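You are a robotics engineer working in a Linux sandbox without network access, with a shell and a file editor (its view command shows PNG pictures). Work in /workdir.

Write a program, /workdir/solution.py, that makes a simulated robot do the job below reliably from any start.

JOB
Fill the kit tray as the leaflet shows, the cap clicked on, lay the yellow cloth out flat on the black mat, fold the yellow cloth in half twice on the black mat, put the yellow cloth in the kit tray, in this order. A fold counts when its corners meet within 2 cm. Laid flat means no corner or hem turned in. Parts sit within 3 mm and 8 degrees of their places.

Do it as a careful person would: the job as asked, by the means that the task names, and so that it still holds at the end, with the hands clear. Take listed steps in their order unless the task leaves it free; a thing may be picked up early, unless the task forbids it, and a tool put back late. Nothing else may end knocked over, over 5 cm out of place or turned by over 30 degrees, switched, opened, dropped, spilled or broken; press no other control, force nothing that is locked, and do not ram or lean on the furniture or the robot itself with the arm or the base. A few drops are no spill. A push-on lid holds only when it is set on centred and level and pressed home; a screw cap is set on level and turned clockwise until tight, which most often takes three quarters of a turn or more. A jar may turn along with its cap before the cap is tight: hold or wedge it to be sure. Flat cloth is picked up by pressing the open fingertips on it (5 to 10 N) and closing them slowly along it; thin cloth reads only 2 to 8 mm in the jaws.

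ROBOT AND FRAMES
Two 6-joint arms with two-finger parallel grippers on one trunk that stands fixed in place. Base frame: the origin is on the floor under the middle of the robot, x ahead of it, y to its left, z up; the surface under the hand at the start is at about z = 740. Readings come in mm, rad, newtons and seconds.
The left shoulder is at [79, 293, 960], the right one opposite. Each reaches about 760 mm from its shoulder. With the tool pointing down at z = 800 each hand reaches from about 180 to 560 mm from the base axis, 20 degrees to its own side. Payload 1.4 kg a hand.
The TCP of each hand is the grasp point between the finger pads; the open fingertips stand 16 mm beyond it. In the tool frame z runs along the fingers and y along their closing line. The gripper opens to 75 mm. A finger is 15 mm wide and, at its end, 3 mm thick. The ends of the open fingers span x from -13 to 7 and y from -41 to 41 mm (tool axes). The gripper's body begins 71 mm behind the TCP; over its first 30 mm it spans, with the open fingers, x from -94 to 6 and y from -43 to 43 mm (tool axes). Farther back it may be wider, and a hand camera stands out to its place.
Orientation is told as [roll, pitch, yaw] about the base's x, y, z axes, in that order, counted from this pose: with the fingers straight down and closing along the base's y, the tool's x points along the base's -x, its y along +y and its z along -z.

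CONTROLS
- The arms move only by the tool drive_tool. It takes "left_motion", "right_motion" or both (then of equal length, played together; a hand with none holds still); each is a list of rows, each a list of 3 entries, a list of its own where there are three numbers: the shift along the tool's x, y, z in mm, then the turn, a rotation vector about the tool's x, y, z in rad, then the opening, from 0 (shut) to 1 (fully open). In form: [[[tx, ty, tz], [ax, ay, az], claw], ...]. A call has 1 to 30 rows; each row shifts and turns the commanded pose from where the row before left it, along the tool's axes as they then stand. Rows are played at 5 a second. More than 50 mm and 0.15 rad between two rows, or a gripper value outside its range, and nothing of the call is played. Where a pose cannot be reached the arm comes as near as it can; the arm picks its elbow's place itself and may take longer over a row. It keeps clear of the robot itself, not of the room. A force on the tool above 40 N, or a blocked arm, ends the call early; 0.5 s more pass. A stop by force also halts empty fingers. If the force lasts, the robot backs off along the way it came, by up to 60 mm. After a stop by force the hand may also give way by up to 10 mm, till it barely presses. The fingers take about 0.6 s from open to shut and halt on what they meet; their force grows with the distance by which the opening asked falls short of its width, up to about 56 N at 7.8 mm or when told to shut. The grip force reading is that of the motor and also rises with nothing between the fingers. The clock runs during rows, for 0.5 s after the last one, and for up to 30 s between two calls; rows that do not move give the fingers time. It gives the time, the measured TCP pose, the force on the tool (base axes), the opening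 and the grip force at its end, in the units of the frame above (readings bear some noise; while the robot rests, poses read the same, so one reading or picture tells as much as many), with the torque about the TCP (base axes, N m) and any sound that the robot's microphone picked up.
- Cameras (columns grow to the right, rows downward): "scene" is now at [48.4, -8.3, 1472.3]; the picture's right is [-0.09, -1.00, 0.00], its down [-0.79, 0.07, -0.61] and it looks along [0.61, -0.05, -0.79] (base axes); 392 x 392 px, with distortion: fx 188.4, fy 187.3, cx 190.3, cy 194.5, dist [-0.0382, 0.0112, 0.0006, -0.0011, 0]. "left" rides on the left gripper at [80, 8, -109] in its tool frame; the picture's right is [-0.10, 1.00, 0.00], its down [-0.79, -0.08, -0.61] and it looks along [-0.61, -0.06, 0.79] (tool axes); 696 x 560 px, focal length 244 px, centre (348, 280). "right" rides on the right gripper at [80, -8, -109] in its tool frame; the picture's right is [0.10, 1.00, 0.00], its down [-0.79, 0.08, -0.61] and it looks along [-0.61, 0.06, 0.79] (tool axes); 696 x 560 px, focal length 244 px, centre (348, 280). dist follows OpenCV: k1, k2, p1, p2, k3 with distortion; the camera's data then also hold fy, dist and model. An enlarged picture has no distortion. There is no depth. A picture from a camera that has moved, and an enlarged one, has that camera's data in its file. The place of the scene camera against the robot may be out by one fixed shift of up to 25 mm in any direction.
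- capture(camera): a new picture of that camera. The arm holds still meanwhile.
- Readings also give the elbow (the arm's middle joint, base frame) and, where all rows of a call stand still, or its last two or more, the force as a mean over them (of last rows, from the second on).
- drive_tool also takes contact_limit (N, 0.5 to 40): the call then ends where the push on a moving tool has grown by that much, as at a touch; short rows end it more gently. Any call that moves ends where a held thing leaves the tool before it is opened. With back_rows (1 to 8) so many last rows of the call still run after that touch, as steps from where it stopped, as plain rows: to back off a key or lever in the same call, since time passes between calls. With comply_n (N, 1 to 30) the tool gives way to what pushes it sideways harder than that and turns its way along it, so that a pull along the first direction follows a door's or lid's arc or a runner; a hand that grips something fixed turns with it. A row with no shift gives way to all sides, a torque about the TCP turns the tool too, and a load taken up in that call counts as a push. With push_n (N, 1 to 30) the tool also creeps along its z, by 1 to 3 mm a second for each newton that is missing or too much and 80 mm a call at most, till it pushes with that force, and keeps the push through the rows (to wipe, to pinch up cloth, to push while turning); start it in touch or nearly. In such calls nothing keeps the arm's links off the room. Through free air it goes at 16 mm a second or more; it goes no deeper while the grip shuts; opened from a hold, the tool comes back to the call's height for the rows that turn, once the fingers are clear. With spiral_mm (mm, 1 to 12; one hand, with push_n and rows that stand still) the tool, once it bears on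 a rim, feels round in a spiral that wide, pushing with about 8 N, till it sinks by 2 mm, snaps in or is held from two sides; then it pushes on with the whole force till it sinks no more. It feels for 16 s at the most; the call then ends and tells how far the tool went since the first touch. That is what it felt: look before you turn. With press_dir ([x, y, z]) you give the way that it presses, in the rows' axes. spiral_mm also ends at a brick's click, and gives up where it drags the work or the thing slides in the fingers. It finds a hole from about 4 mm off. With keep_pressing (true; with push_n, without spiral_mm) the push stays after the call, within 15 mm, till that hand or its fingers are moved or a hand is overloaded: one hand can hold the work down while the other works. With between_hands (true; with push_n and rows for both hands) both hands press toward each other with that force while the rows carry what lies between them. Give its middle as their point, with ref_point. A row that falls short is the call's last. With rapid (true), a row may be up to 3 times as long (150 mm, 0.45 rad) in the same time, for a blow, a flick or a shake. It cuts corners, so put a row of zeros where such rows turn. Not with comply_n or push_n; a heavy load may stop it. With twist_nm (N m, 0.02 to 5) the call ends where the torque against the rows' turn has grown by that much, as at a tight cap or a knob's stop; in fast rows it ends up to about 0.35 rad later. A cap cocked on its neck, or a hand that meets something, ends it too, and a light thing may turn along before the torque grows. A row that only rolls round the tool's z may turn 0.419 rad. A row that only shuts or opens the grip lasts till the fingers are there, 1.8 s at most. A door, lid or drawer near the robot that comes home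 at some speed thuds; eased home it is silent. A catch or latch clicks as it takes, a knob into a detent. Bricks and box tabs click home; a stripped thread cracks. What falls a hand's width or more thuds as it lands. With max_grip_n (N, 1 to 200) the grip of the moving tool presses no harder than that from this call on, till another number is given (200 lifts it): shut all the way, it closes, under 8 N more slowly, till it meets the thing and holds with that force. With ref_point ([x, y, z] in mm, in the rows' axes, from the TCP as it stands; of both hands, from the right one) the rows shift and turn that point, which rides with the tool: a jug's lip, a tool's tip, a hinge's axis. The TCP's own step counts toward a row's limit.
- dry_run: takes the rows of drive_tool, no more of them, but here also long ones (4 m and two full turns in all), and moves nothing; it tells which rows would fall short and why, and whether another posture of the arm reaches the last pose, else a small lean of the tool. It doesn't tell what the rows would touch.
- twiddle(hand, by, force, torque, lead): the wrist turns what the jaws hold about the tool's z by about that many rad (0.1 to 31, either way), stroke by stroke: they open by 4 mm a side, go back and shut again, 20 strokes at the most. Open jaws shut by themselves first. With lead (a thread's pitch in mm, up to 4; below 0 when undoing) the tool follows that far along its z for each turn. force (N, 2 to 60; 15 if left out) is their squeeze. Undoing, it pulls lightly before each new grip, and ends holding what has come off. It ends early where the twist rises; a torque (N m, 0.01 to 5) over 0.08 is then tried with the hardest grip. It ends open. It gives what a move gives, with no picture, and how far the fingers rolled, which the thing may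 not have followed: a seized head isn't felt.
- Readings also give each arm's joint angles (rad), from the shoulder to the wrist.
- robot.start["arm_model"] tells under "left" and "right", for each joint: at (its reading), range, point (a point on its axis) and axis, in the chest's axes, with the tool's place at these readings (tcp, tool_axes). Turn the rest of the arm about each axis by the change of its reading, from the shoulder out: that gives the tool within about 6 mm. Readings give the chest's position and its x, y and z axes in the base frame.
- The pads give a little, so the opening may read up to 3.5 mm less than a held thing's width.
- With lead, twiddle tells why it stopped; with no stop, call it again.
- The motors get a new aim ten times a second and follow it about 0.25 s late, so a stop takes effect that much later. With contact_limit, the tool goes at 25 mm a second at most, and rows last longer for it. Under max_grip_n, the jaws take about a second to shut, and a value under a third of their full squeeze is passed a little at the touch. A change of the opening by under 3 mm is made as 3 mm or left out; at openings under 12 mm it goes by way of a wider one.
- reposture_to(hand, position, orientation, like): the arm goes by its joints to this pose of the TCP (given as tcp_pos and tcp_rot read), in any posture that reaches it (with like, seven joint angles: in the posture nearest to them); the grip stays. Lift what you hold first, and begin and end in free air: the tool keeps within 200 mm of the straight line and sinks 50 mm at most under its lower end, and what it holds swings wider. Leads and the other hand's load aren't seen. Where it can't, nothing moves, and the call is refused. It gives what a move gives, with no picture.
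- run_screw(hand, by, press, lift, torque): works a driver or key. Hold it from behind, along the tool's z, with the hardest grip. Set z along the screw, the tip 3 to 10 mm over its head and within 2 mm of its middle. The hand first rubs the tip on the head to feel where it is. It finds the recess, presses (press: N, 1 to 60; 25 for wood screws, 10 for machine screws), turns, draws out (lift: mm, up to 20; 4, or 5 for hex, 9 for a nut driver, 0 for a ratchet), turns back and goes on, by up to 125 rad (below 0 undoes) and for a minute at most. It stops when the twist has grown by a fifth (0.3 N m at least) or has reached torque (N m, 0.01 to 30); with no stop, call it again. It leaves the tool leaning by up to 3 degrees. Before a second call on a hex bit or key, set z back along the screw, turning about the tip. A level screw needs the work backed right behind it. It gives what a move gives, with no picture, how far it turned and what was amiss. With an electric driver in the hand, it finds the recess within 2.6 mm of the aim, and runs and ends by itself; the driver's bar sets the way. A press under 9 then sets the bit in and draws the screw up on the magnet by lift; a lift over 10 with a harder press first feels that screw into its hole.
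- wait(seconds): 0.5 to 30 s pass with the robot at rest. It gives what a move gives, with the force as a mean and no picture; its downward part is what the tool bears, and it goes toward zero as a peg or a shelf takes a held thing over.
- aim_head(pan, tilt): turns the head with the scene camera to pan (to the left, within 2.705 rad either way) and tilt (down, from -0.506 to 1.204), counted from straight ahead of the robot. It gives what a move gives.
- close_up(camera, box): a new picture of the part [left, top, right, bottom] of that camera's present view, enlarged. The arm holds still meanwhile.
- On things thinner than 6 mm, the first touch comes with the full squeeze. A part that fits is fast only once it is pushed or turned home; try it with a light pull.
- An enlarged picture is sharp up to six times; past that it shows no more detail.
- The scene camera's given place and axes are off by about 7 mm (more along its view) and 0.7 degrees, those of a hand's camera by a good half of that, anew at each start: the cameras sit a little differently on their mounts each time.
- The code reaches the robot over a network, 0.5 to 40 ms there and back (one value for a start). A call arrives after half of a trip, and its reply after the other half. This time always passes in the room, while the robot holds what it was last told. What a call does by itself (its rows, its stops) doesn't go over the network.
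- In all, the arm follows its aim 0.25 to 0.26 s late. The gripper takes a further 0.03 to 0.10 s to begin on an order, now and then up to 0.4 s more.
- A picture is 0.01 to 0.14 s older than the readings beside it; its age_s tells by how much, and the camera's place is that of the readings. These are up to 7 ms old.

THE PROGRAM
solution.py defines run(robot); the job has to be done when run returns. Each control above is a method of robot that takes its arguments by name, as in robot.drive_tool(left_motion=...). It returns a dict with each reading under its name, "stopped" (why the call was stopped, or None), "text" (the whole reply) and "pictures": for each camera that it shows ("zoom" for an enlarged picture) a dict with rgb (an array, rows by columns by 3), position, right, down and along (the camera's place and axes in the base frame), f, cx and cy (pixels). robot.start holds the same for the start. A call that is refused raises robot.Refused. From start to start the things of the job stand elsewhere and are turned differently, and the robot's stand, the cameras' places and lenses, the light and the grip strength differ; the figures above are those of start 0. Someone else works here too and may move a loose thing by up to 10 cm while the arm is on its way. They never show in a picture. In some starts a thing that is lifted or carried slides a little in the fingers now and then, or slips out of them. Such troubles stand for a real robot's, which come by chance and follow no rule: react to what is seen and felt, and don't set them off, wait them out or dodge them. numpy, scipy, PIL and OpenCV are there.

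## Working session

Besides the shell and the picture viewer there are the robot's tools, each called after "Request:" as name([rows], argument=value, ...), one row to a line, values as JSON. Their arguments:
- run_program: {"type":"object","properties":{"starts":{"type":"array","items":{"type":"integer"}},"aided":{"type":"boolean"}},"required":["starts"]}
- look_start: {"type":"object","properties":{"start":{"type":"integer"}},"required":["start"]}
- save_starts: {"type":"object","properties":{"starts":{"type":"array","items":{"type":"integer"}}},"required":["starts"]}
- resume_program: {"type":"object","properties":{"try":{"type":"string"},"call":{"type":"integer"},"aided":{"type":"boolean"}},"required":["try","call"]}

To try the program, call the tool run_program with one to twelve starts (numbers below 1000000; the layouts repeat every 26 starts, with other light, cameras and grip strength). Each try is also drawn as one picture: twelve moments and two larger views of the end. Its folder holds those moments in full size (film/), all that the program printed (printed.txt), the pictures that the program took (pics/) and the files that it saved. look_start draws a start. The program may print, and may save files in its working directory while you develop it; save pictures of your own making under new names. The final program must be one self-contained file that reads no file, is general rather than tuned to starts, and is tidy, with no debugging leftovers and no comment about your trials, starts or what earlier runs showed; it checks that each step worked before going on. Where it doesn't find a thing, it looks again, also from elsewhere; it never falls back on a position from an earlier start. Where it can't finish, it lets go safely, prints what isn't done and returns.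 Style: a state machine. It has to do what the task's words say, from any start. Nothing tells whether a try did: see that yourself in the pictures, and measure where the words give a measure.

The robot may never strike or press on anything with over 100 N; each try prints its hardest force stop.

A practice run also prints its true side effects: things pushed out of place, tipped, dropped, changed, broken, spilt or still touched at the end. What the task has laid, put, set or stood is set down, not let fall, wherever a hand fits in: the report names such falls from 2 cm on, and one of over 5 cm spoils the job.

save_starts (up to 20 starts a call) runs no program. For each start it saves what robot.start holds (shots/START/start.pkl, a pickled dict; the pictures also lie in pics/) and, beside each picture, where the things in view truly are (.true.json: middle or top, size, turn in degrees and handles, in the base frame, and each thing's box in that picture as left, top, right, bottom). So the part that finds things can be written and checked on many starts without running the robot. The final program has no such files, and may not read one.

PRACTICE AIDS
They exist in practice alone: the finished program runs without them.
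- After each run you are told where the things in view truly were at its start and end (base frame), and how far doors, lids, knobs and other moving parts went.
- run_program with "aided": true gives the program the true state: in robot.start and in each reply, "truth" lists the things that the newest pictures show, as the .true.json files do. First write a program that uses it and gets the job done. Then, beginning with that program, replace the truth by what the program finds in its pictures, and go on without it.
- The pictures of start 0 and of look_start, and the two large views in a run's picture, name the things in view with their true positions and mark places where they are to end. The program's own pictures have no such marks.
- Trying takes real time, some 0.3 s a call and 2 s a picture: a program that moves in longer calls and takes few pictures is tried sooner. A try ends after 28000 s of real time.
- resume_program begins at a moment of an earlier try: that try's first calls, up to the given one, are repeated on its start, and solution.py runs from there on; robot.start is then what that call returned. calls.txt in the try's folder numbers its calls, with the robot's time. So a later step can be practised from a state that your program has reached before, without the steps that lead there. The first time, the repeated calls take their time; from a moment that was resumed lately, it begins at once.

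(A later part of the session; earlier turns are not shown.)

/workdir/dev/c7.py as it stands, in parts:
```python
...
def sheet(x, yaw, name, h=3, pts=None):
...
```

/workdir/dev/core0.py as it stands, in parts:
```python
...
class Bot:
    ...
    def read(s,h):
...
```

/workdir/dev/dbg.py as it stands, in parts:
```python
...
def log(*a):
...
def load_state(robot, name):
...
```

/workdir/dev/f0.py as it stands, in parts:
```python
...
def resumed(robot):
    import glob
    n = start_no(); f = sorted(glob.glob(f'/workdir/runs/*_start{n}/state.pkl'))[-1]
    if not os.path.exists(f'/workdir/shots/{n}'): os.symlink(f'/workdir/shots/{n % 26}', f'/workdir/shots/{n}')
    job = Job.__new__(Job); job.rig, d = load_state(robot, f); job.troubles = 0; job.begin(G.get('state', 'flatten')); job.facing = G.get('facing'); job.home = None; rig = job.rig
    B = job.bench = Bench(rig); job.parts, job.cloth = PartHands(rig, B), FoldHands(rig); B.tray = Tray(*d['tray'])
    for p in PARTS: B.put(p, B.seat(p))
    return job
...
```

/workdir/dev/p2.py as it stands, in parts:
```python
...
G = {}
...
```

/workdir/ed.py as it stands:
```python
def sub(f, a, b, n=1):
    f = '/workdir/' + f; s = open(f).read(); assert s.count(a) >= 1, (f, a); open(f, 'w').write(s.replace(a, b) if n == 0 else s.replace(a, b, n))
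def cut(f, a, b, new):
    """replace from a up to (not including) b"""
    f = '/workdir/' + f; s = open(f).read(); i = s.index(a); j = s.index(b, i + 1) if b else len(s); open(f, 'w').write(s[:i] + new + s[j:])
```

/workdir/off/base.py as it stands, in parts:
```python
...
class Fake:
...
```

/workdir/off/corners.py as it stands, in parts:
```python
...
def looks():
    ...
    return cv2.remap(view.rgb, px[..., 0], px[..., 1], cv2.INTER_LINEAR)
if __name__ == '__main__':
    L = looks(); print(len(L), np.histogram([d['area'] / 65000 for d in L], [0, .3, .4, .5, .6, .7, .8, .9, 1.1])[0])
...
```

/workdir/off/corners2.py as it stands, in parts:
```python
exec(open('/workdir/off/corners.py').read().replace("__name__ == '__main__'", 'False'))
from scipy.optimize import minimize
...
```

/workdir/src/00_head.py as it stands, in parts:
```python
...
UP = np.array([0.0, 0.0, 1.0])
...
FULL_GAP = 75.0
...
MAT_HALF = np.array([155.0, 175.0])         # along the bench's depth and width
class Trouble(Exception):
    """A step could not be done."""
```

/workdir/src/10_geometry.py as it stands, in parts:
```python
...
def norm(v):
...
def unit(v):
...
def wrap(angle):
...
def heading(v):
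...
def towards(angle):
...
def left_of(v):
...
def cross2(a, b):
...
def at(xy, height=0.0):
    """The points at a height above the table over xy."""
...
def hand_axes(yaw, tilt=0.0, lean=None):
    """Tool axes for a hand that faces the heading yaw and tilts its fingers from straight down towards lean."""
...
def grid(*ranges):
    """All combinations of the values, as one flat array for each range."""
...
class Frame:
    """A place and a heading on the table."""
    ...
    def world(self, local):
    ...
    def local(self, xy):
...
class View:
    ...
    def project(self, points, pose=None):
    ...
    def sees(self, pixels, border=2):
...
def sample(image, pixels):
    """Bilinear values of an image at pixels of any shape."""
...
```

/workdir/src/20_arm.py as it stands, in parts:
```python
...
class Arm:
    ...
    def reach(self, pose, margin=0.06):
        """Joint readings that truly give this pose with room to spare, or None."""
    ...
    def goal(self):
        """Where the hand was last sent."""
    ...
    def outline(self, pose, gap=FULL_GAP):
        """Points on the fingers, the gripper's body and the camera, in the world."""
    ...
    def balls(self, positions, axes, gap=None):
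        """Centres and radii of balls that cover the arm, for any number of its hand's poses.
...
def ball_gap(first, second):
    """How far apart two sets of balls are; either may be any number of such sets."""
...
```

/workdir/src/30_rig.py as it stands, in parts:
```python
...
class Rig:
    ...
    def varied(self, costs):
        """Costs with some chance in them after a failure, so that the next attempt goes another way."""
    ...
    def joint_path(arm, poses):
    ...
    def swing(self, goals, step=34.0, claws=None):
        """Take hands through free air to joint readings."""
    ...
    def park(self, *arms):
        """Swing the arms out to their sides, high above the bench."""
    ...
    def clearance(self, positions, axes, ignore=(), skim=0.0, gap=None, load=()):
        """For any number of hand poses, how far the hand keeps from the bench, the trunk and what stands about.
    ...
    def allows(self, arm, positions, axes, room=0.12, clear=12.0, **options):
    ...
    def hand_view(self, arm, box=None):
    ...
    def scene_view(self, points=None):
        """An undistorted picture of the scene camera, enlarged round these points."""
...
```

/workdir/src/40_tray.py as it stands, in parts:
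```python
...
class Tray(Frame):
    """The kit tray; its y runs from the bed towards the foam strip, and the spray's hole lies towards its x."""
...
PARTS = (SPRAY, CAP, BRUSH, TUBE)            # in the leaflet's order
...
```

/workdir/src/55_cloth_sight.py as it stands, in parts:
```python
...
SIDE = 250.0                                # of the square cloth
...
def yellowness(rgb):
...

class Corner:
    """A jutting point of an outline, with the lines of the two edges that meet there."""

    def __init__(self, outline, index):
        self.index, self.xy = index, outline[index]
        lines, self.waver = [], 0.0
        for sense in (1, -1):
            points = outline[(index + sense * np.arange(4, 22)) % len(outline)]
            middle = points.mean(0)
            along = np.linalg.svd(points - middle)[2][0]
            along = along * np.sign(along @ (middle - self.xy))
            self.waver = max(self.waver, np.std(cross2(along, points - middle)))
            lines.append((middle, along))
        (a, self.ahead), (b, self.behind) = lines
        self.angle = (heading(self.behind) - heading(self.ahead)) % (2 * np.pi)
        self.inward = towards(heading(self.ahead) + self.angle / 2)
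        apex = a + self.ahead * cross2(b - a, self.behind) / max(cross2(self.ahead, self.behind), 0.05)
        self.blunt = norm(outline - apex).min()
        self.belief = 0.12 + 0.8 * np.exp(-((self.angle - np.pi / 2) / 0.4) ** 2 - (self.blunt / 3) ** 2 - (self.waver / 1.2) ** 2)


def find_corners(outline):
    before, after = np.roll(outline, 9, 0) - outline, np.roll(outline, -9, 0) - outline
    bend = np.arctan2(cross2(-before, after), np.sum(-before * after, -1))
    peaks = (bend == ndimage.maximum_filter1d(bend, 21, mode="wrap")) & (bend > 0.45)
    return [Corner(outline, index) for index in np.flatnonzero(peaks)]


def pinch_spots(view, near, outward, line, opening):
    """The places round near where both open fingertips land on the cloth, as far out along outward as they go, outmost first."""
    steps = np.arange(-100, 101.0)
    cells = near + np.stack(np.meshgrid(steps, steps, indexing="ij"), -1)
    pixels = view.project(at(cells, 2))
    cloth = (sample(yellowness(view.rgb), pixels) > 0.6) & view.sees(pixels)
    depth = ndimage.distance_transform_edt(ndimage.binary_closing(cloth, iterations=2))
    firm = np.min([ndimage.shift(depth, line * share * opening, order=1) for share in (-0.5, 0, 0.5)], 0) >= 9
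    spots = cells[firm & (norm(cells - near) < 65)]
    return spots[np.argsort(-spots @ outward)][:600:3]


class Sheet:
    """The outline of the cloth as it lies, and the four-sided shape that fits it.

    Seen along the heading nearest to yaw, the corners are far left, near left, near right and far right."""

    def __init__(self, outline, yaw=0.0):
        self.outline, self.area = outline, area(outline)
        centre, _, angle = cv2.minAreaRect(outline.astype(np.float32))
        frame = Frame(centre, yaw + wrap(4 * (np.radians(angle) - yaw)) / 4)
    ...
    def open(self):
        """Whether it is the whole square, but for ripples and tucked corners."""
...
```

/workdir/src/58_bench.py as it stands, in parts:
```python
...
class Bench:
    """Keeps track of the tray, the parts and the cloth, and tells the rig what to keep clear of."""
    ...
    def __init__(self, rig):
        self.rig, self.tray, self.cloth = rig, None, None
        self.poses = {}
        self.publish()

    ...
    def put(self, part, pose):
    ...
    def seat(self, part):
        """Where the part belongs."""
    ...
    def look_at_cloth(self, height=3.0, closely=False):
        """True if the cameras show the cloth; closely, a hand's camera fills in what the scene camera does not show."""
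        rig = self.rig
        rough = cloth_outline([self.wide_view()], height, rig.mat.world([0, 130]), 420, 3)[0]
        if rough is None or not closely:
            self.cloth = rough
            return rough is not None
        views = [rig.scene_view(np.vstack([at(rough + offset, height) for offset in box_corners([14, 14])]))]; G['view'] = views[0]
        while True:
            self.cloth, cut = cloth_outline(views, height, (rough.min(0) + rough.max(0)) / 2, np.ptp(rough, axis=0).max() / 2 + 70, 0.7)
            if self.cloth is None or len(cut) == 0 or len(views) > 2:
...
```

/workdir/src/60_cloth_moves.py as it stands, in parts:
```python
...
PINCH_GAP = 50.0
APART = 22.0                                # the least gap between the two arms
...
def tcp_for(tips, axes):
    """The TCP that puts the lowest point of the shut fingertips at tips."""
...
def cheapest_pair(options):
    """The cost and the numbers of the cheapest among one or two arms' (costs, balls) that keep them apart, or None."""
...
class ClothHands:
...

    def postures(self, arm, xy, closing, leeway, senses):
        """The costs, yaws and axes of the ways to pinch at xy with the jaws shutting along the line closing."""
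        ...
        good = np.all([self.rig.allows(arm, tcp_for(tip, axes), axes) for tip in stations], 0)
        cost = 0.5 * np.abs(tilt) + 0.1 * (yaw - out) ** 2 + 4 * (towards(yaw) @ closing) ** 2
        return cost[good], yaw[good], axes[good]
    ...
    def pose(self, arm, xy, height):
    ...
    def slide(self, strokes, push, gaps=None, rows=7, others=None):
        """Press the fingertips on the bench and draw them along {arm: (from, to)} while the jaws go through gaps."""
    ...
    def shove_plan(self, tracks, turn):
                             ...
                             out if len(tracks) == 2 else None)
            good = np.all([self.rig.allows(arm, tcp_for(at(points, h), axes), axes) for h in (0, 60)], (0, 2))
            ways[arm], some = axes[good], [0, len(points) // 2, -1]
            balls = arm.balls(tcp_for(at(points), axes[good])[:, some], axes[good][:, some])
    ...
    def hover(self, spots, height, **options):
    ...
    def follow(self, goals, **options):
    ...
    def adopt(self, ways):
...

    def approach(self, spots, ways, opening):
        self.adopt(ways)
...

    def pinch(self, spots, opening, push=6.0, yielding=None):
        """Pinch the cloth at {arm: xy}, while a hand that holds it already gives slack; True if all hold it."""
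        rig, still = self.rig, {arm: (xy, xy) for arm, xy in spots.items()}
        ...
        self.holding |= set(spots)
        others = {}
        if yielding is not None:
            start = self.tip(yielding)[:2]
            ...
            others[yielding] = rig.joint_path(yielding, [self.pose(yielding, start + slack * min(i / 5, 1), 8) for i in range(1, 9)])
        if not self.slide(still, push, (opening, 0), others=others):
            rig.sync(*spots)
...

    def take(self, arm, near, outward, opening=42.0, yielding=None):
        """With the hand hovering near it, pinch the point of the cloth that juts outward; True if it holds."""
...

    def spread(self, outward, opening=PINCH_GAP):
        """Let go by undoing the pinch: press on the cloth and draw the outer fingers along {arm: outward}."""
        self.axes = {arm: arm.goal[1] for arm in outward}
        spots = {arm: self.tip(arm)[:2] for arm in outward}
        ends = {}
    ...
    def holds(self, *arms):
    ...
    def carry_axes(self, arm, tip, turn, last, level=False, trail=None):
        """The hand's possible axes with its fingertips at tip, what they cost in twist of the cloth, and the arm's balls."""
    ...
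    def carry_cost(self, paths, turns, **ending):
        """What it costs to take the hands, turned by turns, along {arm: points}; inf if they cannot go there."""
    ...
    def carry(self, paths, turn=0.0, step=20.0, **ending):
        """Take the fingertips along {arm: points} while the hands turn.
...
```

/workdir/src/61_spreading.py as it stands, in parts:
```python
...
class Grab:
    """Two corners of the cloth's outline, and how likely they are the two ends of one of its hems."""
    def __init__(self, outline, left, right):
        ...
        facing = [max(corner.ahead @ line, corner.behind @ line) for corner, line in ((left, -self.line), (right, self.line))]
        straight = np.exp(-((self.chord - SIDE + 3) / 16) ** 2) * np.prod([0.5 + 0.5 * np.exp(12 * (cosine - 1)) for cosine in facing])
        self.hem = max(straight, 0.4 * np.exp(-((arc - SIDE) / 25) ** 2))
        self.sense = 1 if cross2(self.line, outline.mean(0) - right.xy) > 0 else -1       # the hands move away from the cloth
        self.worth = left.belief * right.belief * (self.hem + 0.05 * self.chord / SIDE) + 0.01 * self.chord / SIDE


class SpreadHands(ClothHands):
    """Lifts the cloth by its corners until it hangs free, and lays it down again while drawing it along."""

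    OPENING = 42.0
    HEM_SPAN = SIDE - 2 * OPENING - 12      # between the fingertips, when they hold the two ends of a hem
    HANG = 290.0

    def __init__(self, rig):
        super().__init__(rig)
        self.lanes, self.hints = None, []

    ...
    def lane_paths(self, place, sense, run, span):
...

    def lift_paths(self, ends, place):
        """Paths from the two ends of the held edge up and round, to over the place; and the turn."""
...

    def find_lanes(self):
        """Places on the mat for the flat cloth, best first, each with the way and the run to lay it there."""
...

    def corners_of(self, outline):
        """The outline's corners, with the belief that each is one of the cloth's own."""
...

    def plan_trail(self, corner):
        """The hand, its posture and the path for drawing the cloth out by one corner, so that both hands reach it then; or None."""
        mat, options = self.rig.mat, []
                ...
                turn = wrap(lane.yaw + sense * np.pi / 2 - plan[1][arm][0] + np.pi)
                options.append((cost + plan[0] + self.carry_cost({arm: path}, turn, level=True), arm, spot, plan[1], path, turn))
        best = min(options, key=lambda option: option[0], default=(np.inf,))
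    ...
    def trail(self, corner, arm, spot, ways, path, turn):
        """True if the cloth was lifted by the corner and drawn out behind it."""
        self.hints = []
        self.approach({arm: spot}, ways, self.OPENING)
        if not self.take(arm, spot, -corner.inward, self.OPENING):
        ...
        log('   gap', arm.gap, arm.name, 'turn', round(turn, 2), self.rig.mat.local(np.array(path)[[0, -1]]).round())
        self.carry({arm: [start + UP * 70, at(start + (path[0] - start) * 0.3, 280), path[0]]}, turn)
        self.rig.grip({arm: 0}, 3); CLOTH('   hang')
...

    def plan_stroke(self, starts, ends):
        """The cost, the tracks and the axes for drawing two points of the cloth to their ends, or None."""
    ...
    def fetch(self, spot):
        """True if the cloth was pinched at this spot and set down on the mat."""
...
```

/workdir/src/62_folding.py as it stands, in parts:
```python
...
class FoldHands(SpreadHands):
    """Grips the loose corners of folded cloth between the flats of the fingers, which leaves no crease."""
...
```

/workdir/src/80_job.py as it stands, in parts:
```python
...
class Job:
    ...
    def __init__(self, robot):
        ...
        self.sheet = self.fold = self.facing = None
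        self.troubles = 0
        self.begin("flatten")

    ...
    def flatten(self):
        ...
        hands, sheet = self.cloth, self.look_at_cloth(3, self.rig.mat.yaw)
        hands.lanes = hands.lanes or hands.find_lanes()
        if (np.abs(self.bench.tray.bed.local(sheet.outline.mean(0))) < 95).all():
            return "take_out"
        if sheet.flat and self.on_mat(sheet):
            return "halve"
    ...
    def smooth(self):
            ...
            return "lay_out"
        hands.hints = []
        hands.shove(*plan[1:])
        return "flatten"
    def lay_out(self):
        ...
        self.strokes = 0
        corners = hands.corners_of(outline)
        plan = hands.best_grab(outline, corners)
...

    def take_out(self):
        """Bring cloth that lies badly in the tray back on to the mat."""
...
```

```bash
cd /workdir; cp -r src src_v170; python3 - <<'P'
from ed import *
f='src/55_cloth_sight.py'
cut(f, 'class Corner:', 'def find_corners', '''class Corner:
    """A jutting point of an outline, and the belief that it is one of the cloth's own corners.

    Such a corner is sharp and evenly lit, whereas the end of a fold is blunt and shaded."""

    def __init__(self, outline, index, views):
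        self.index, self.xy = index, outline[index]
        self.ahead, self.behind = (unit(outline[(index + sense * np.arange(14, 24)) % len(outline)].mean(0)
                                        - outline[(index + sense * np.arange(2, 8)) % len(outline)].mean(0)) for sense in (1, -1))
        self.inward = towards(heading(self.ahead) + (heading(self.behind) - heading(self.ahead)) % (2 * np.pi) / 2)
        offsets = np.stack(np.meshgrid(*[np.arange(-36, 37.0)] * 2), -1)
        points, near = at(self.xy + offsets, 3), norm(offsets) < 36
        view = max(views, key=lambda view: view.sees(view.project(points)).sum())
        pixels = view.project(points)
        inside = ndimage.binary_erosion(sample(yellowness(view.rgb), pixels) > 0.6, iterations=2) & near & view.sees(pixels)
        light = ndimage.gaussian_filter(np.log(sample(view.gray, pixels) + 1) * inside, 1.2)[inside]
        shading = np.std(light / ndimage.gaussian_filter(inside * 1.0, 1.2)[inside]) if inside.sum() > 40 else 1.0
        width = norm(outline[(index + 40) % len(outline)] - outline[index - 40])
        self.belief = expit(4.2 - 15.2 * inside.sum() / near.sum() - 0.68 * np.log(shading + 0.005) - width / 30)


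''')
sub(f, 'def find_corners(outline):', 'def find_corners(outline, views):')
sub(f, 'return [Corner(outline, index) for', 'return [Corner(outline, index, views) for')
cut(f, 'def pinch_spots', 'class Sheet', '''def pinch_spots(view, near, outward, lines, opening):
    """For each closing line, the outmost places round near where both open fingertips land on the cloth."""
    steps = np.arange(-100, 101.0)
    cells = near + np.stack(np.meshgrid(steps, steps, indexing="ij"), -1)
    pixels = view.project(at(cells, 2))
    cloth = (sample(yellowness(view.rgb), pixels) > 0.6) & view.sees(pixels)
    depth = ndimage.distance_transform_edt(ndimage.binary_closing(cloth, iterations=2))
    for line in lines:
        firm = np.min([ndimage.shift(depth, line * share * opening, order=1) for share in (-0.5, 0, 0.5)], 0) >= 9
        spots = cells[firm & (norm(cells - near) < 65)]
        spots = spots[np.argsort(-spots @ outward)]
        yield spots[np.unique((np.linspace(0, 1, 50) ** 2 * (len(spots) - 1)).astype(int))[:len(spots)]]


''')
f='src/58_bench.py'
sub(f, 'self.rig, self.tray, self.cloth = rig, None, None\n        self.poses = {}', 'self.rig, self.tray, self.cloth = rig, None, None\n        self.poses, self.views = {}, []')
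sub(f, "        views = [rig.scene_view(np.vstack([at(rough + offset", "        views = self.views = [rig.scene_view(np.vstack([at(rough + offset")

f='src/60_cloth_moves.py'
cut(f, '    def postures(self', '        cost = 0.5 * np.abs(tilt) + 0.1 * (yaw - out)', '''    def can_touch(self, arm, spots, axes, opening, room=0.12):
        """For any number of spots and axes, whether the fingers can come down on the bench there and touch nothing else."""
        rig, positions = self.rig, tcp_for(at(spots), axes)
        good = rig.allows(arm, positions, axes, room, 10) & rig.allows(arm, positions + UP * 58, axes, room, 10)
        good[good] = rig.clearance(positions[good], axes[good], skim=40, gap=opening) > 6
        return good

    def postures(self, arm, xy, closing, leeway, senses):
        """The costs, yaws and axes of the ways to pinch at xy with the jaws shutting along the line closing."""
        out = heading(xy - arm.base)
        offs = np.arange(-int(leeway / 0.1), int(leeway / 0.1) + 1) * 0.1
        yaws = heading(closing) + np.concatenate([offs + sense * np.pi / 2 for sense in senses])
        yaw, tilt = grid(out + wrap(yaws - out), np.arange(-0.5, 0.96, 0.05))
        axes = hand_axes(yaw, tilt)
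        good = self.can_touch(arm, xy, axes, PINCH_GAP)
        for shift in (25, -15):
            good &= self.rig.allows(arm, tcp_for(at(xy + towards(out) * shift, 50), axes), axes)
''')
sub(f, '''            good = np.all([self.rig.allows(arm, tcp_for(at(points, h), axes), axes) for h in (0, 60)], (0, 2))
''', '''            good = self.can_touch(arm, points, axes, 0 if len(tracks) == 2 else 64).all(1)
''')
cut(f, '    def approach(self', '    def pinch(self', '''    def approach(self, spots, ways, opening, waiting=None):
        """Swing the hands to over {arm: xy}, while another may go to wait at the joint readings {arm: q}."""
        self.adopt(ways)
        goals = {arm: self.rig.joint_path(arm, [self.pose(arm, xy, 60)])[0] for arm, xy in spots.items()} | (waiting or {})
        self.rig.swing(goals, claws=dict.fromkeys(goals, opening / FULL_GAP))

''')
sub(f, '''    def pinch(self, spots, opening, push=6.0, yielding=None):
        """Pinch the cloth at {arm: xy}, while a hand that holds it already gives slack; True if all hold it."""''', '''    def pinch(self, spots, opening, push=6.0, slack=None):
        """Pinch the cloth at {arm: xy}, while a hand that holds it already gives way by {arm: shift}; True if all hold it."""''')
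cut(f, '''        others = {}
        if yielding is not None:''', '        if not self.slide(still, push, (opening, 0)', '''        others = {arm: rig.joint_path(arm, [(arm.goal[0] + shift * min(i / 5, 1), arm.goal[1]) for i in range(1, 9)])
                  for arm, shift in (slack or {}).items()}
''')
cut(f, '    def take(self', '    def spread(self', '''    def best_pinch(self, arm, near, outward, opening, give):
        """The spot and the (yaw, axes) that pinch the cloth the farthest outward, as the hand's camera shows it; or None."""
        rig, other, options = self.rig, self.rig.other(arm), []
        turns, tilt = np.array([0, -0.3, 0.3, -0.6, 0.6]), np.arcsin(-self.axes[arm][2, 0])
        rests = [other.balls(other.goal[0] + shift, other.goal[1]) for shift in (0, give)]
        for turn, spots in zip(turns, pinch_spots(rig.hand_view(arm), near, outward, towards(self.yaw[arm] + turns + np.pi / 2), opening)):
            index, change = grid(np.arange(len(spots)), np.arange(-3, 4) * 0.12)
            spots, axes = spots[index], hand_axes(self.yaw[arm] + turn, np.clip(tilt + change, -0.5, 1.0))
            good = self.can_touch(arm, spots, axes, opening, 0.05) & (rig.mat.local(spots)[:, 0] > -MAT_HALF[0] - 3)
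            for height, rest in itertools.product((0, 55), rests):
                good[good] = ball_gap(arm.balls(tcp_for(at(spots[good], height), axes[good]), axes[good]), rest) > APART - 6
            merits = spots @ outward - 25 * abs(turn) - 8 * np.abs(change)
            options += [(merits[i], spots[i], (self.yaw[arm] + turn, axes[i])) for i in np.flatnonzero(good)]
        return max(options, key=lambda option: option[0])[1:] if options else None

    def take(self, arm, near, outward, opening, give=np.zeros(3)):
        """With the hand hovering near it, pinch the point of the cloth that juts outward; True if it holds.

        The other hand gives way by so much meanwhile."""
        for _ in range(3):
            found = self.best_pinch(arm, near, outward, opening, give)
            if found is None:
                return log('   no spot', arm.name)
            log('   take', arm.name, (found[0] - near).round(), round(found[1][0] - self.yaw[arm], 2))
            near, (self.yaw[arm], self.axes[arm]) = found
            self.hover({arm: near}, 50, claws={arm: opening / FULL_GAP})
            if self.pinch({arm: near}, opening, slack={self.rig.other(arm): give} if give.any() else None):
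                self.bite[arm] = opening
                return True
            opening, give = opening + 10, np.zeros(3)
            self.hover({arm: near}, 55, claws={arm: opening / FULL_GAP})
            self.holding.discard(arm)
        return False

''')
sub(f, '''        self.axes = {arm: arm.goal[1] for arm in outward}
        spots = {arm: self.tip(arm)[:2] for arm in outward}''', '''        self.axes = {arm: arm.goal[1] for arm in outward}
        spots = {arm: self.tip(arm)[:2] for arm in outward}''')

f='src/61_spreading.py'
cut(f, '        straight = np.exp(', '''

class SpreadHands''', '''        straight = np.exp(-((self.chord - SIDE + 3) / 16) ** 2) * np.prod([0.5 + 0.5 * np.exp(12 * (cosine - 1)) for cosine in facing])
        self.hem = max(straight, expit((260 - self.chord) / 3) * np.interp(arc, [265, 300, 360], [0.9, 0.6, 0.17]))
        self.sense = 1 if cross2(self.line, outline.mean(0) - right.xy) > 0 else -1       # the hands move away from the cloth
        self.worth = left.belief * right.belief * (self.hem + 0.1) * (1 + 0.5 * straight) * min(self.chord / 220, 1)

    def matches(self, ends):
        """Whether it takes the cloth at these two points."""
        return norm(np.array([[self.left.xy], [self.right.xy]]) - ends).min(0).max() < 40
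''')
sub(f, 'self.lanes, self.hints = None, []', 'self.lanes, self.hints, self.tried = None, [], []')
cut(f, '    def corners_of', '    def plan_trail', '''    def corners_of(self, outline, views):
        """The outline's corners, with what the last move tells about them."""
        corners = [corner for corner in find_corners(outline, views) if self.rig.mat.local(corner.xy)[0] > -MAT_HALF[0] - 22]
        for xy, odds in self.hints if corners else ():
            xy = outline[(outline @ xy).argmax()] if norm(xy) < 2 else xy
            nearest = min(corners, key=lambda corner: norm(corner.xy - xy))
            if norm(nearest.xy - xy) < 35:
                nearest.belief = odds * nearest.belief / (1 + (odds - 1) * nearest.belief)
        return corners

    def grabs_of(self, outline, corners):
        """The pairs of corners, the most promising first; one that was tried just now counts for less."""
        grabs = [Grab(outline, a, b) for a, b in itertools.permutations(corners, 2) if norm(a.xy - b.xy) > 150]
        for grab in grabs:
            grab.worth *= 0.35 ** sum(grab.matches(ends) for ends in self.tried) / self.rig.varied(1.0) ** 2
        return sorted((grab for grab in grabs if abs(heading(grab.line * [-1, 1])) < np.inf and grab.line[1] > -0.5), key=lambda grab: -grab.worth)

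    def make_room(self, tip, spot, line):
        """The cost, the left hand's axes while it holds the cloth at tip, and the right hand's way to pinch at spot; or None."""
        left, right = self.rig.arms
        axes, *holding = self.carry_axes(left, tip, 0.0, False)
        costs, yaws, pinches = self.postures(right, spot, line, 0.6, [-1])
        best = cheapest_pair([(0.2 * holding[0], holding[1]), (costs, right.balls(tcp_for(at(spot), pinches), pinches))])
        return best and (best[0], axes[best[1][0]], (yaws[best[1][1]], pinches[best[1][1]]))

    def lane_for(self, ends, sense, span):
        """The cost and the lane for laying the cloth that the hands hold at these ends, or None."""
        for place, _, run, cost in [lane for lane in self.lanes if lane[1] == sense][:16]:
            lift, turn = self.lift_paths(ends, place, span)
            if (self.carry_cost(self.lane_paths(place, sense, run, span), turn, level=True) < 2.5
                    and self.carry_cost(lift, np.linspace(0, turn, 6)) < 2.5):
                return cost + 0.1 * turn ** 2, (place, sense, run)
        return None

    def plan_grab(self, grab):
        """The cost, the spots and the hands' ways for laying the cloth by these two corners, or None."""
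        left, right = self.rig.arms
        spots = {arm: corner.xy + corner.inward * 16 - arm.side * grab.line * self.OPENING / 2
                 for arm, corner in ((left, grab.left), (right, grab.right))}
        first = self.plan({left: spots[left]}, {left: grab.line}, 0.6, {left: -1})
        if first is None:
            return None
        self.adopt(first[1])
        taut = grab.line * np.clip(grab.chord - 205, 0, self.OPENING) / 2
        ends = np.array([spots[left] - taut, spots[right] + taut])
        second = self.make_room(at(ends[0], 12), ends[1], grab.line)
        if second is None:
            return None
        self.adopt({right: second[2]})
        lane = self.lane_for(ends, grab.sense, max(norm(ends[0] - ends[1]), self.HEM_SPAN))
        return lane and (first[0] + second[0] + lane[0], spots, first[1] | {right: second[2]})

    def best_grab(self, grabs):
        """The most promising of the pairs that the hands can take, with its plan; or None."""
        best = (0.0, None)
        for grab in grabs[:14]:
            plan = grab.worth > best[0] and self.plan_grab(grab)
            if plan and grab.worth / (1 + 0.15 * plan[0]) > best[0]:
                best = (grab.worth / (1 + 0.15 * plan[0]), (grab, *plan[1:]))
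        return best[1]

    def take_pair(self, grab, spots, ways):
        """Pinch one corner, lean that hand out of the way and pinch the other; True if both hold."""
        rig, (left, right) = self.rig, self.rig.arms
        axes = ways[right][1]
        aside = right.reach((tcp_for(at(spots[right] - grab.line * 110, 150), axes), axes))
        self.approach({left: spots[left]}, ways, self.OPENING, None if aside is None else {right: aside})
        if not self.take(left, spots[left], -grab.left.inward, self.OPENING):
            return False
        give = np.r_[grab.line, 0] * -np.clip(grab.chord - 205, 0, self.OPENING) / 2
        tip, spot, upright = at(self.tip(left)[:2], 12), spots[right] - give[:2] * 0.6, left.goal
        room = self.make_room(tip + give, spot, grab.line)
        if room is not None:
            self.follow({left: [(tcp_for(tip, room[1]), room[1])]})
            self.approach({right: spot}, {right: room[2]}, self.OPENING)
            if self.take(right, spot, -grab.right.inward, self.OPENING, give):
                return True
            rig.park(right)
            self.follow({left: [upright]})
        log('   room', room is not None)
        self.spread({left: grab.line}, self.OPENING)
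        return False

    def lay_by_pair(self, grab, spots, ways):
        """True if the cloth was lifted by both corners and laid on the mat."""
        rig, (left, right) = self.rig, self.rig.arms
        self.tried.append(np.array([grab.left.xy, grab.right.xy]))
        if not self.take_pair(grab, spots, ways):
            return False
        self.hints, self.tried = [], []
        ends = np.array([self.tip(arm)[:2] for arm in rig.arms])
        span = max(norm(ends[0] - ends[1]), self.HEM_SPAN + 2 * self.OPENING - sum(self.bite.values()))
        found = self.lane_for(ends, grab.sense, span) or self.lane_for(ends, -grab.sense, span)
        if found is None:
            return False
        place, sense, _ = lane = found[1]
        lift, turn = self.lift_paths(ends, place, span)
        log('   gaps', left.gap, right.gap, 'width', round(norm(ends[0] - ends[1])), 'span', round(span), 'turn', round(turn, 2), 'lane', rig.mat.local(place.xy), round(place.yaw, 2), lane[1:], list(self.bite.values()))
        self.carry({arm: path[:1] for arm, path in lift.items()})
        self.carry({arm: path[1:] for arm, path in lift.items()}, turn)
        paths = self.lane_paths(*lane, span)
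        self.carry({arm: path[:1] for arm, path in paths.items()})
        self.carry({arm: path[1:] for arm, path in paths.items()}, level=True)
        kept, odds = self.holds(*spots), [2.0 if arm.gap < self.SINGLE else 0.4 for arm in rig.arms]
        self.spread({arm: place.axes[1] * arm.side for arm in spots}, self.OPENING)
        self.tried = [place.world([[sense * SIDE / 2, arm.side * (span / 2 + self.OPENING + 6)] for arm in rig.arms])]
        self.hints = [*zip(self.tried[0], odds), (-sense * place.axes[0], 2.0)]
        return kept

    def plan_tow(self, grab):
        """The corner and the plan for drawing the cloth along the bench until both hands reach this pair; or None."""
        mat, options = self.rig.mat, []
        for (corner, other), arm, sense in itertools.product(itertools.permutations([grab.left, grab.right]), self.rig.arms, (1, -1)):
            middle, line = mat.world([-20, 10]), unit(corner.xy - other.xy)
            way, spot = unit(middle - other.xy), corner.xy + corner.inward * 16 - line * self.OPENING / 2
            end = middle + way * 95
            plan = way @ line > 0.2 and (end - spot) @ way > 50 and self.plan({arm: spot}, {arm: line}, 0.8, {arm: sense})
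            if plan:
                self.adopt(plan[1])
                path = [at(spot, 50), at((spot + end) / 2, 60), at(end, 15)]
                turn = wrap(heading(way) + sense * np.pi / 2 - plan[1][arm][0])
                cost = plan[0] + self.carry_cost({arm: path}, np.linspace(0, turn, 3), level=True) - way @ line
                options.append((cost, corner, arm, spot, plan[1], path, turn))
        best = min(options, key=lambda option: option[0], default=(np.inf,))
        return best[1:] if best[0] < np.inf else None

    def tow(self, corner, arm, spot, ways, path, turn):
        """True if the cloth was drawn along the bench by the corner."""
        self.approach({arm: spot}, ways, self.OPENING)
        if not self.take(arm, spot, -corner.inward, self.OPENING):
            return False
        log('   tow gap', arm.gap, arm.name, 'turn', round(turn, 2), self.rig.mat.local(np.array(path)[[0, -1]]).round())
        way = unit(path[-1][:2] - spot)
        self.carry({arm: [self.tip(arm) + UP * 40, *path[1:]]}, turn + ways[arm][0] - self.yaw[arm], level=True)
        kept, odds = self.holds(arm), 3.0 if arm.gap < self.SINGLE else 0.5
        self.spread({arm: way}, self.OPENING)
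        self.hints, self.tried = [(path[-1][:2] + way * self.OPENING, odds)], []
        return kept

''')
sub(f, "if abs(heading(grab.line * [-1, 1])) < np.inf and grab.line[1] > -0.5)", "if grab.line[1] > -0.5)")
cut(f, '    def lift_paths', '    def find_lanes', '''    def lift_paths(self, ends, place, span):
        """Paths from the two ends of the held edge up and round, to span apart over the place; and the turn."""
        held = Frame(ends.mean(0), heading(ends[0] - ends[1]) - np.pi / 2)
        turn, widths = wrap(place.yaw - held.yaw), np.interp(range(6), [-1, 1], [norm(ends[0] - ends[1]), span])
        frames = [Frame(held.xy + (place.xy - held.xy) * share, held.yaw + turn * share) for share in np.linspace(0, 1, 6)]
        return {arm: [at(frame.world([0, arm.side * width / 2]), height)
                      for frame, width, height in zip(frames, widths, (80, 200, 260, 280, 290, 290))] for arm in self.rig.arms}, turn

''')
sub(f, "    HANG = 290.0\n", "    HANG = 290.0\n    SINGLE = 3.1                            # a pinch of one layer reads less than this\n")
sub(f, '''        """True if the cloth was lifted by the corner and drawn out behind it."""
        self.hints = []
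''', '''        """True if the cloth was lifted by the corner and drawn out behind it."""
''')
cut(f, "        self.carry({arm: [start + UP * 70, at(start", "    def plan_stroke", '''        self.carry({arm: [start + UP * 70, at(start + (path[0] - start) * 0.3, 280), path[0]]}, turn + ways[arm][0] - self.yaw[arm])
        self.carry({arm: path[1:]}, level=True)
        kept, odds = self.holds(arm), 3.0 if arm.gap < self.SINGLE else 0.5
        self.spread({arm: way}, self.OPENING)
        self.hints, self.tried = [(path[-1][:2] + way * (self.OPENING + 10), odds), (-way, 4.0)], []
        return kept

''')
f='src/80_job.py'
cut(f, "        corners = hands.corners_of(outline)", "    def take_out", '''        corners = hands.corners_of(outline, self.bench.views)
        grabs = hands.grabs_of(outline, corners)
        plan = hands.best_grab(grabs)
        worth, best = plan[0].worth if plan else 0.0, grabs[0].worth if grabs else 0.0
        SHOW2(corners, grabs, plan)
        towing = worth < 0.55 * best and best > 0.2 and not self.towed and not self.sheet.open and hands.plan_tow(grabs[0])
        self.towed = bool(towing)
        if towing:
            held = hands.tow(*towing)
        elif worth > 0.07:
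            held = hands.lay_by_pair(*plan)
        else:
            beliefs = self.rig.varied([corner.belief for corner in corners])
            trailing = next(filter(None, (hands.plan_trail(corners[i]) for i in np.argsort(-beliefs))), None)
            held = hands.trail(*trailing) if trailing else hands.fetch(outline.mean(0))
        if not held:
            raise Trouble("the cloth was not held by its corners")
        return "flatten"

''')
sub(f, "        self.troubles = 0\n", "        self.troubles, self.widest, self.towed = 0, 0.0, False\n")
sub(f, "        hands.lanes = hands.lanes or hands.find_lanes()\n", """        hands.lanes = hands.lanes or hands.find_lanes()
        gained = sheet.area > self.widest + 2500 or sheet.open
        self.widest, self.rig.variety = max(sheet.area, self.widest - 1500), 0.0 if gained else min(self.rig.variety + 0.15, 1.0)
""")
sub(f, "        hands.hints = []\n", "        hands.hints, hands.tried = [], []\n")
f='src/61_spreading.py'
sub(f, '''"""The hand, its posture and the path for drawing the cloth out by one corner, so that both hands reach it then; or None."""''', '''"""The corner and the plan for lifting the cloth by it and drawing it out where both hands reach it; or None."""''')
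sub(f, "turn, level=True), arm, spot, plan[1], path, turn))", "turn, level=True), corner, arm, spot, plan[1], path, turn))")
P
grep -n "^import\|^from" src/00_head.py; cat >> dev/f0.py <<'P'
def SHOW2(corners, grabs, plan):
    import glob
    M = G['job'].rig.mat; v = G['view']; f = glob.glob(f"s{G['n']:02d}_*.png")
    d = lambda g: g and (round(g.worth, 2), round(g.hem, 2), round(g.chord), M.local(g.left.xy).round().astype(int).tolist(), M.local(g.right.xy).round().astype(int).tolist())
    log('   grab', d(plan and plan[0]), *(['best', d(grabs[0])] if grabs and (not plan or plan[0] is not grabs[0]) else []), 'cpu', round(time.process_time()))
    if not f: return
    im = cv2.imread(f[0]); px = lambda p: tuple(int(k) for k in v.project(p))
    for c in corners: cv2.putText(im, str(int(c.belief * 10)), px(at(c.xy + c.inward * 16, 3)), 0, .7, (0, 0, 200), 2)
    if plan: cv2.arrowedLine(im, px(at(plan[0].right.xy, 3)), px(at(plan[0].left.xy, 3)), (255, 255, 255), 2, tipLength=.05)
    cv2.imwrite(f[0], im)
P
sed -i "s/job.troubles = 0; job.begin/job.troubles, job.widest, job.towed = 0, 0.0, False; job.begin/" dev/f0.py; cat off/cj.py
```

```text
6:import contextlib
7:import functools
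8:import itertools
10:import cv2
11:import numpy as np
12:from scipy import ndimage, optimize
13:from scipy.spatial.transform import Rotation
exec(open('/workdir/off/plan1.py').read().split("if __name__")[0])
def cloth_job(n):
    job = off_job(n); B = job.bench
    for p in PARTS: B.put(p, B.seat(p))
    job.cloth = FoldHands(job.rig); return job
```

```bash
cd /workdir; sed -i 's/^from scipy.spatial.transform import Rotation/from scipy.spatial.transform import Rotation\nfrom scipy.special import expit/' src/00_head.py; cat > off/choose.py <<'P'
exec(open('/workdir/off/corners.py').read().replace("__name__ == '__main__'", 'False'))
import time
def hands_for(n):
    f = sorted(glob.glob(f'/workdir/runs/*_start{n}/state.pkl'))[-1]
    if not os.path.exists(f'/workdir/shots/{n}'): os.symlink(f'/workdir/shots/{n % 26}', f'/workdir/shots/{n}')
    rig, d = load_state(Fake(n), f); B = Bench(rig); B.tray = Tray(*d['tray'])
    for p in PARTS: B.put(p, B.seat(p))
    h = FoldHands(rig); h.lanes = h.find_lanes(); return h
if __name__ == '__main__':
  H = {}
  for d in looks():
    run, n = d['f'].split('/')[3].split('_start'); n = int(n)
    if not eval(sys.argv[1]): continue
    if n not in H: H[n] = hands_for(n); print('lanes', n, len(H[n].lanes))
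    h = H[n]; t = time.time(); cs = h.corners_of(d['outline'], [d['view']]); gs = h.grabs_of(d['outline'], cs); plan = h.best_grab(gs)
    def say(g):
        if g is None: return None
        e = [norm(d['C'][:, :2] - c.xy) for c in (g.left, g.right)]
        return f"{g.worth:.2f} chord {g.chord:.0f} off {e[0].min():.0f},{e[1].min():.0f} {'HEM' if (e[0].argmin() - e[1].argmin()) % 2 else 'no'}"
    tow = gs and (not plan or plan[0].worth < .55 * gs[0].worth) and gs[0].worth > .2 and h.plan_tow(gs[0])
    print(d['f'][14:-4], f"{d['area'] / 65000:.2f} |", say(plan and plan[0]), '|', say(gs[0]) if gs and (not plan or plan[0] is not gs[0]) else '', '| tow' if tow else '| NO TOW' if tow is None else '', f'{time.time() - t:.1f}s')
P
python3 off/choose.py "d['f'].endswith('d01.pkl') and d['area'] < 30000 and int(run) > 130" > /tmp/a.txt 2>&1 & python3 off/choose.py "run == '170' and n in (28, 39, 56) and not d['f'].endswith('d01.pkl')"; wait; cat /tmp/a.txt
```

```text
lanes 28 80
170_start28/d02 0.57 | 0.07 chord 204 off 114,106 no |   0.4s
170_start28/d03 0.38 | 0.72 chord 226 off 124,15 HEM |   0.4s
170_start28/d04 0.50 | 0.50 chord 219 off 28,3 HEM |   0.2s
170_start28/d05 0.41 | 0.66 chord 219 off 8,1 HEM |   0.2s
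170_start28/d07 0.53 | 0.59 chord 223 off 73,2 HEM | 0.62 chord 226 off 2,2 HEM  0.4s
170_start28/d08 0.50 | 0.59 chord 196 off 2,2 HEM |   0.4s
170_start28/d10 0.52 | 0.54 chord 202 off 2,2 HEM |   0.2s
170_start28/d11 0.51 | 0.52 chord 219 off 3,16 HEM |   0.2s
170_start28/d12 0.49 | 0.50 chord 208 off 2,28 HEM |   0.2s
170_start28/d13 0.41 | 0.53 chord 218 off 2,30 HEM |   0.4s
170_start28/d14 0.37 | 0.48 chord 210 off 2,25 HEM |   0.2s
170_start28/d16 0.74 | 0.71 chord 241 off 2,3 HEM | 0.71 chord 241 off 3,2 HEM  0.2s
170_start28/d17 0.74 | 0.47 chord 225 off 2,7 HEM |   0.3s
lanes 39 65
170_start39/d02 0.26 | 0.59 chord 181 off 1,6 HEM |   0.3s
170_start39/d03 0.44 | 0.53 chord 241 off 1,2 HEM |   0.2s
170_start39/d04 0.41 | 0.81 chord 255 off 3,7 no |   0.2s
170_start39/d05 0.46 | 0.67 chord 243 off 8,2 HEM |   0.2s
170_start39/d06 0.46 | 0.87 chord 218 off 23,42 HEM |   0.4s
170_start39/d07 0.49 | 0.64 chord 204 off 2,45 HEM |   0.4s
170_start39/d11 0.46 | 0.69 chord 199 off 1,45 HEM |   0.2s
170_start39/d12 0.44 | 0.69 chord 189 off 42,6 HEM |   0.4s
170_start39/d13 0.45 | 0.58 chord 199 off 38,6 HEM |   0.2s
170_start39/d14 0.31 | 0.48 chord 244 off 19,55 HEM |   0.2s
170_start39/d15 0.26 | 0.14 chord 164 off 1,5 no |   0.2s
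170_start39/d16 0.35 | 0.25 chord 256 off 4,64 HEM |   0.2s
lanes 56 85
170_start56/d02 0.38 | 0.33 chord 213 off 0,90 HEM |   0.2s
170_start56/d03 0.39 | 0.27 chord 226 off 27,98 HEM |   0.2s
170_start56/d04 0.29 | 0.32 chord 220 off 4,79 HEM |   0.2s
170_start56/d05 0.51 | 0.36 chord 175 off 1,12 HEM | 0.36 chord 175 off 12,1 HEM  0.2s
170_start56/d06 0.52 | 0.42 chord 194 off 3,12 HEM | 0.42 chord 194 off 12,3 HEM  0.2s
170_start56/d07 0.86 | 0.74 chord 250 off 0,3 HEM | 1.09 chord 249 off 0,1 HEM  0.5s
170_start56/d08 0.88 | 1.06 chord 250 off 2,2 HEM |   0.2s
170_start56/d09 0.93 | 0.92 chord 247 off 24,2 HEM | 0.96 chord 252 off 1,0 HEM  0.6s
170_start56/d10 0.96 | 0.71 chord 246 off 2,3 HEM | 0.94 chord 251 off 2,2 HEM  0.3s
170_start56/d11 0.99 | 0.77 chord 251 off 1,4 HEM |   0.3s
170_start56/d12 0.98 | 0.73 chord 249 off 2,3 HEM | 1.00 chord 250 off 2,1 HEM  0.3s
170_start56/d14 0.98 | 0.70 chord 245 off 2,2 HEM | 0.79 chord 253 off 2,1 HEM  0.3s
170_start56/d15 1.00 | 0.73 chord 249 off 1,2 HEM |   0.3s
170_start56/d16 1.00 | 0.76 chord 253 off 2,3 HEM | 0.92 chord 252 off 2,1 HEM  0.4s
170_start56/d17 1.01 | 0.85 chord 251 off 2,2 HEM | 0.89 chord 252 off 2,1 HEM  0.8s
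lanes 52 86
135_start52/d01 0.31 | 0.64 chord 193 off 11,6 no |   0.2s
lanes 53 84
136_start53/d01 0.31 | None | 0.54 chord 188 off 40,5 no | tow 0.2s
lanes 43 50
137_start43/d01 0.27 | None | 0.64 chord 196 off 12,6 no | tow 0.4s
lanes 55 27
138_start55/d01 0.32 | 0.63 chord 209 off 17,4 no |   0.2s
lanes 28 80
170_start28/d01 0.30 | 0.51 chord 181 off 37,6 no |   0.2s
lanes 39 65
170_start39/d01 0.21 | 0.28 chord 224 off 12,80 no | 0.59 chord 158 off 12,1 HEM | tow 0.3s
lanes 41 75
170_start41/d01 0.30 | 0.40 chord 165 off 62,4 no |   0.4s
lanes 56 85
170_start56/d01 0.28 | None | 0.40 chord 188 off 60,4 no | tow 0.4s
lanes 59 60
170_start59/d01 0.31 | 0.55 chord 203 off 2,3 HEM | 0.55 chord 203 off 3,2 HEM  0.2s
lanes 98 72
170_start98/d01 0.30 | 0.52 chord 198 off 0,8 no |   0.4s
```

```bash
cd /workdir; cat > off/pairs.py <<'P'
exec(open('/workdir/off/corners.py').read().replace("__name__ == '__main__'", 'False'))
from scipy.optimize import minimize
X, Y, Gp, W, N = [], [], [], [], []
for d in looks():
    if d['area'] > 56000 or 154 < int(d['f'][14:17]) < 170: continue
    o = d['outline']; cs = find_corners(o, [d['view']])
    for a, b in itertools.combinations(cs, 2):
        chord = norm(a.xy - b.xy)
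        if not 150 < chord < 262: continue
        if (b.index - a.index) % len(o) > len(o) / 2: a, b = b, a
        arc = o[(a.index + np.arange((b.index - a.index) % len(o))) % len(o)]; dev = -cross2(unit(b.xy - a.xy), arc - a.xy)
        h = np.unwrap(np.arctan2(*np.diff(arc[8:-8:10], axis=0).T[::-1])); t = np.diff(h)
        es = [norm(d['C'][:, :2] - c.xy) for c in (a, b)]; true = max(e.min() for e in es) < 28
        inner = arc[15:-15:3]; nrm = left_of(unit(np.gradient(arc, axis=0)))[15:-15:3]; g = [np.log(sample(d['view'].gray, d['view'].project(at(inner + nrm * k, 3))) + 1) for k in (4, 14)]
        X.append([np.log(a.belief * b.belief), np.log(min(a.belief, b.belief)), max(len(arc) - 260, 0) / 50, abs(len(arc) - 245) / 50, np.log(1 + max(-dev.min(), 0)), -t[t < 0].sum(), t[t > 0].sum(), np.abs(t).max(), chord / 50, np.log(g[0].std() + .01), np.log(np.abs(g[0] - g[1]).mean() + .01), -t.min()])
        Y.append(true and (es[0].argmin() - es[1].argmin()) % 2 == 1); Gp.append(d['f'].split('start')[1].split('/')[0]); N.append(d['f'])
X, Y, Gp, N = map(np.array, (X, Y, Gp, N)); names = 'bb minb over arcoff dent concave convex maxturn chord lightstd edge minturn'.split(); print(len(Y), Y.sum())
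def fit(A, y):
    m, s = A.mean(0), A.std(0); Z = np.c_[(A - m) / s, np.ones(len(A))]
    w = minimize(lambda w: np.logaddexp(0, -(2 * y - 1) * (Z @ w)).sum() + .5 * (w[:-1] ** 2).sum(), np.zeros(Z.shape[1])).x
    return np.r_[w[:-1] / s, w[-1] - (w[:-1] * m / s).sum()]
def cv(cols):
    p = np.zeros(len(Y))
    for g in set(Gp): w = fit(X[Gp != g][:, cols], Y[Gp != g]); p[Gp == g] = X[Gp == g][:, cols] @ w[:-1] + w[-1]
    top = {n: Y[N == n][p[N == n].argmax()] for n in set(N) if Y[N == n].any()}; first = [v for n, v in top.items() if n.endswith('d01.pkl')]
    return np.logaddexp(0, -(2 * Y - 1) * p).mean(), np.mean(list(top.values())), sum(first), len(first)
cols = []
for _ in range(7):
    r = sorted((cv(cols + [k]), k) for k in range(12) if k not in cols); cols.append(r[0][1]); print(names[cols[-1]], np.round(r[0][0], 3).tolist(), fit(X[:, cols], Y).round(2))
P
python3 off/pairs.py
```

```text
980 177
bb [0.425, 0.667, 5.0, 9.0] [ 0.71 -0.05]
edge [0.399, 0.704, 7.0, 9.0] [ 0.72 -1.11 -2.94]
arcoff [0.387, 0.778, 7.0, 9.0] [ 0.64 -1.02 -0.67 -2.22]
minb [0.385, 0.778, 7.0, 9.0] [ 1.22 -1.02 -0.69 -0.74 -2.2 ]
minturn [0.385, 0.778, 7.0, 9.0] [ 1.21 -1.2  -0.74 -0.74  0.23 -2.9 ]
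dent [0.385, 0.796, 8.0, 9.0] [ 1.21 -1.14 -0.78 -0.71  0.31 -0.14 -2.57]
lightstd [0.385, 0.796, 8.0, 9.0] [ 1.21 -1.03 -0.77 -0.72  0.32 -0.14 -0.12 -2.58]
```

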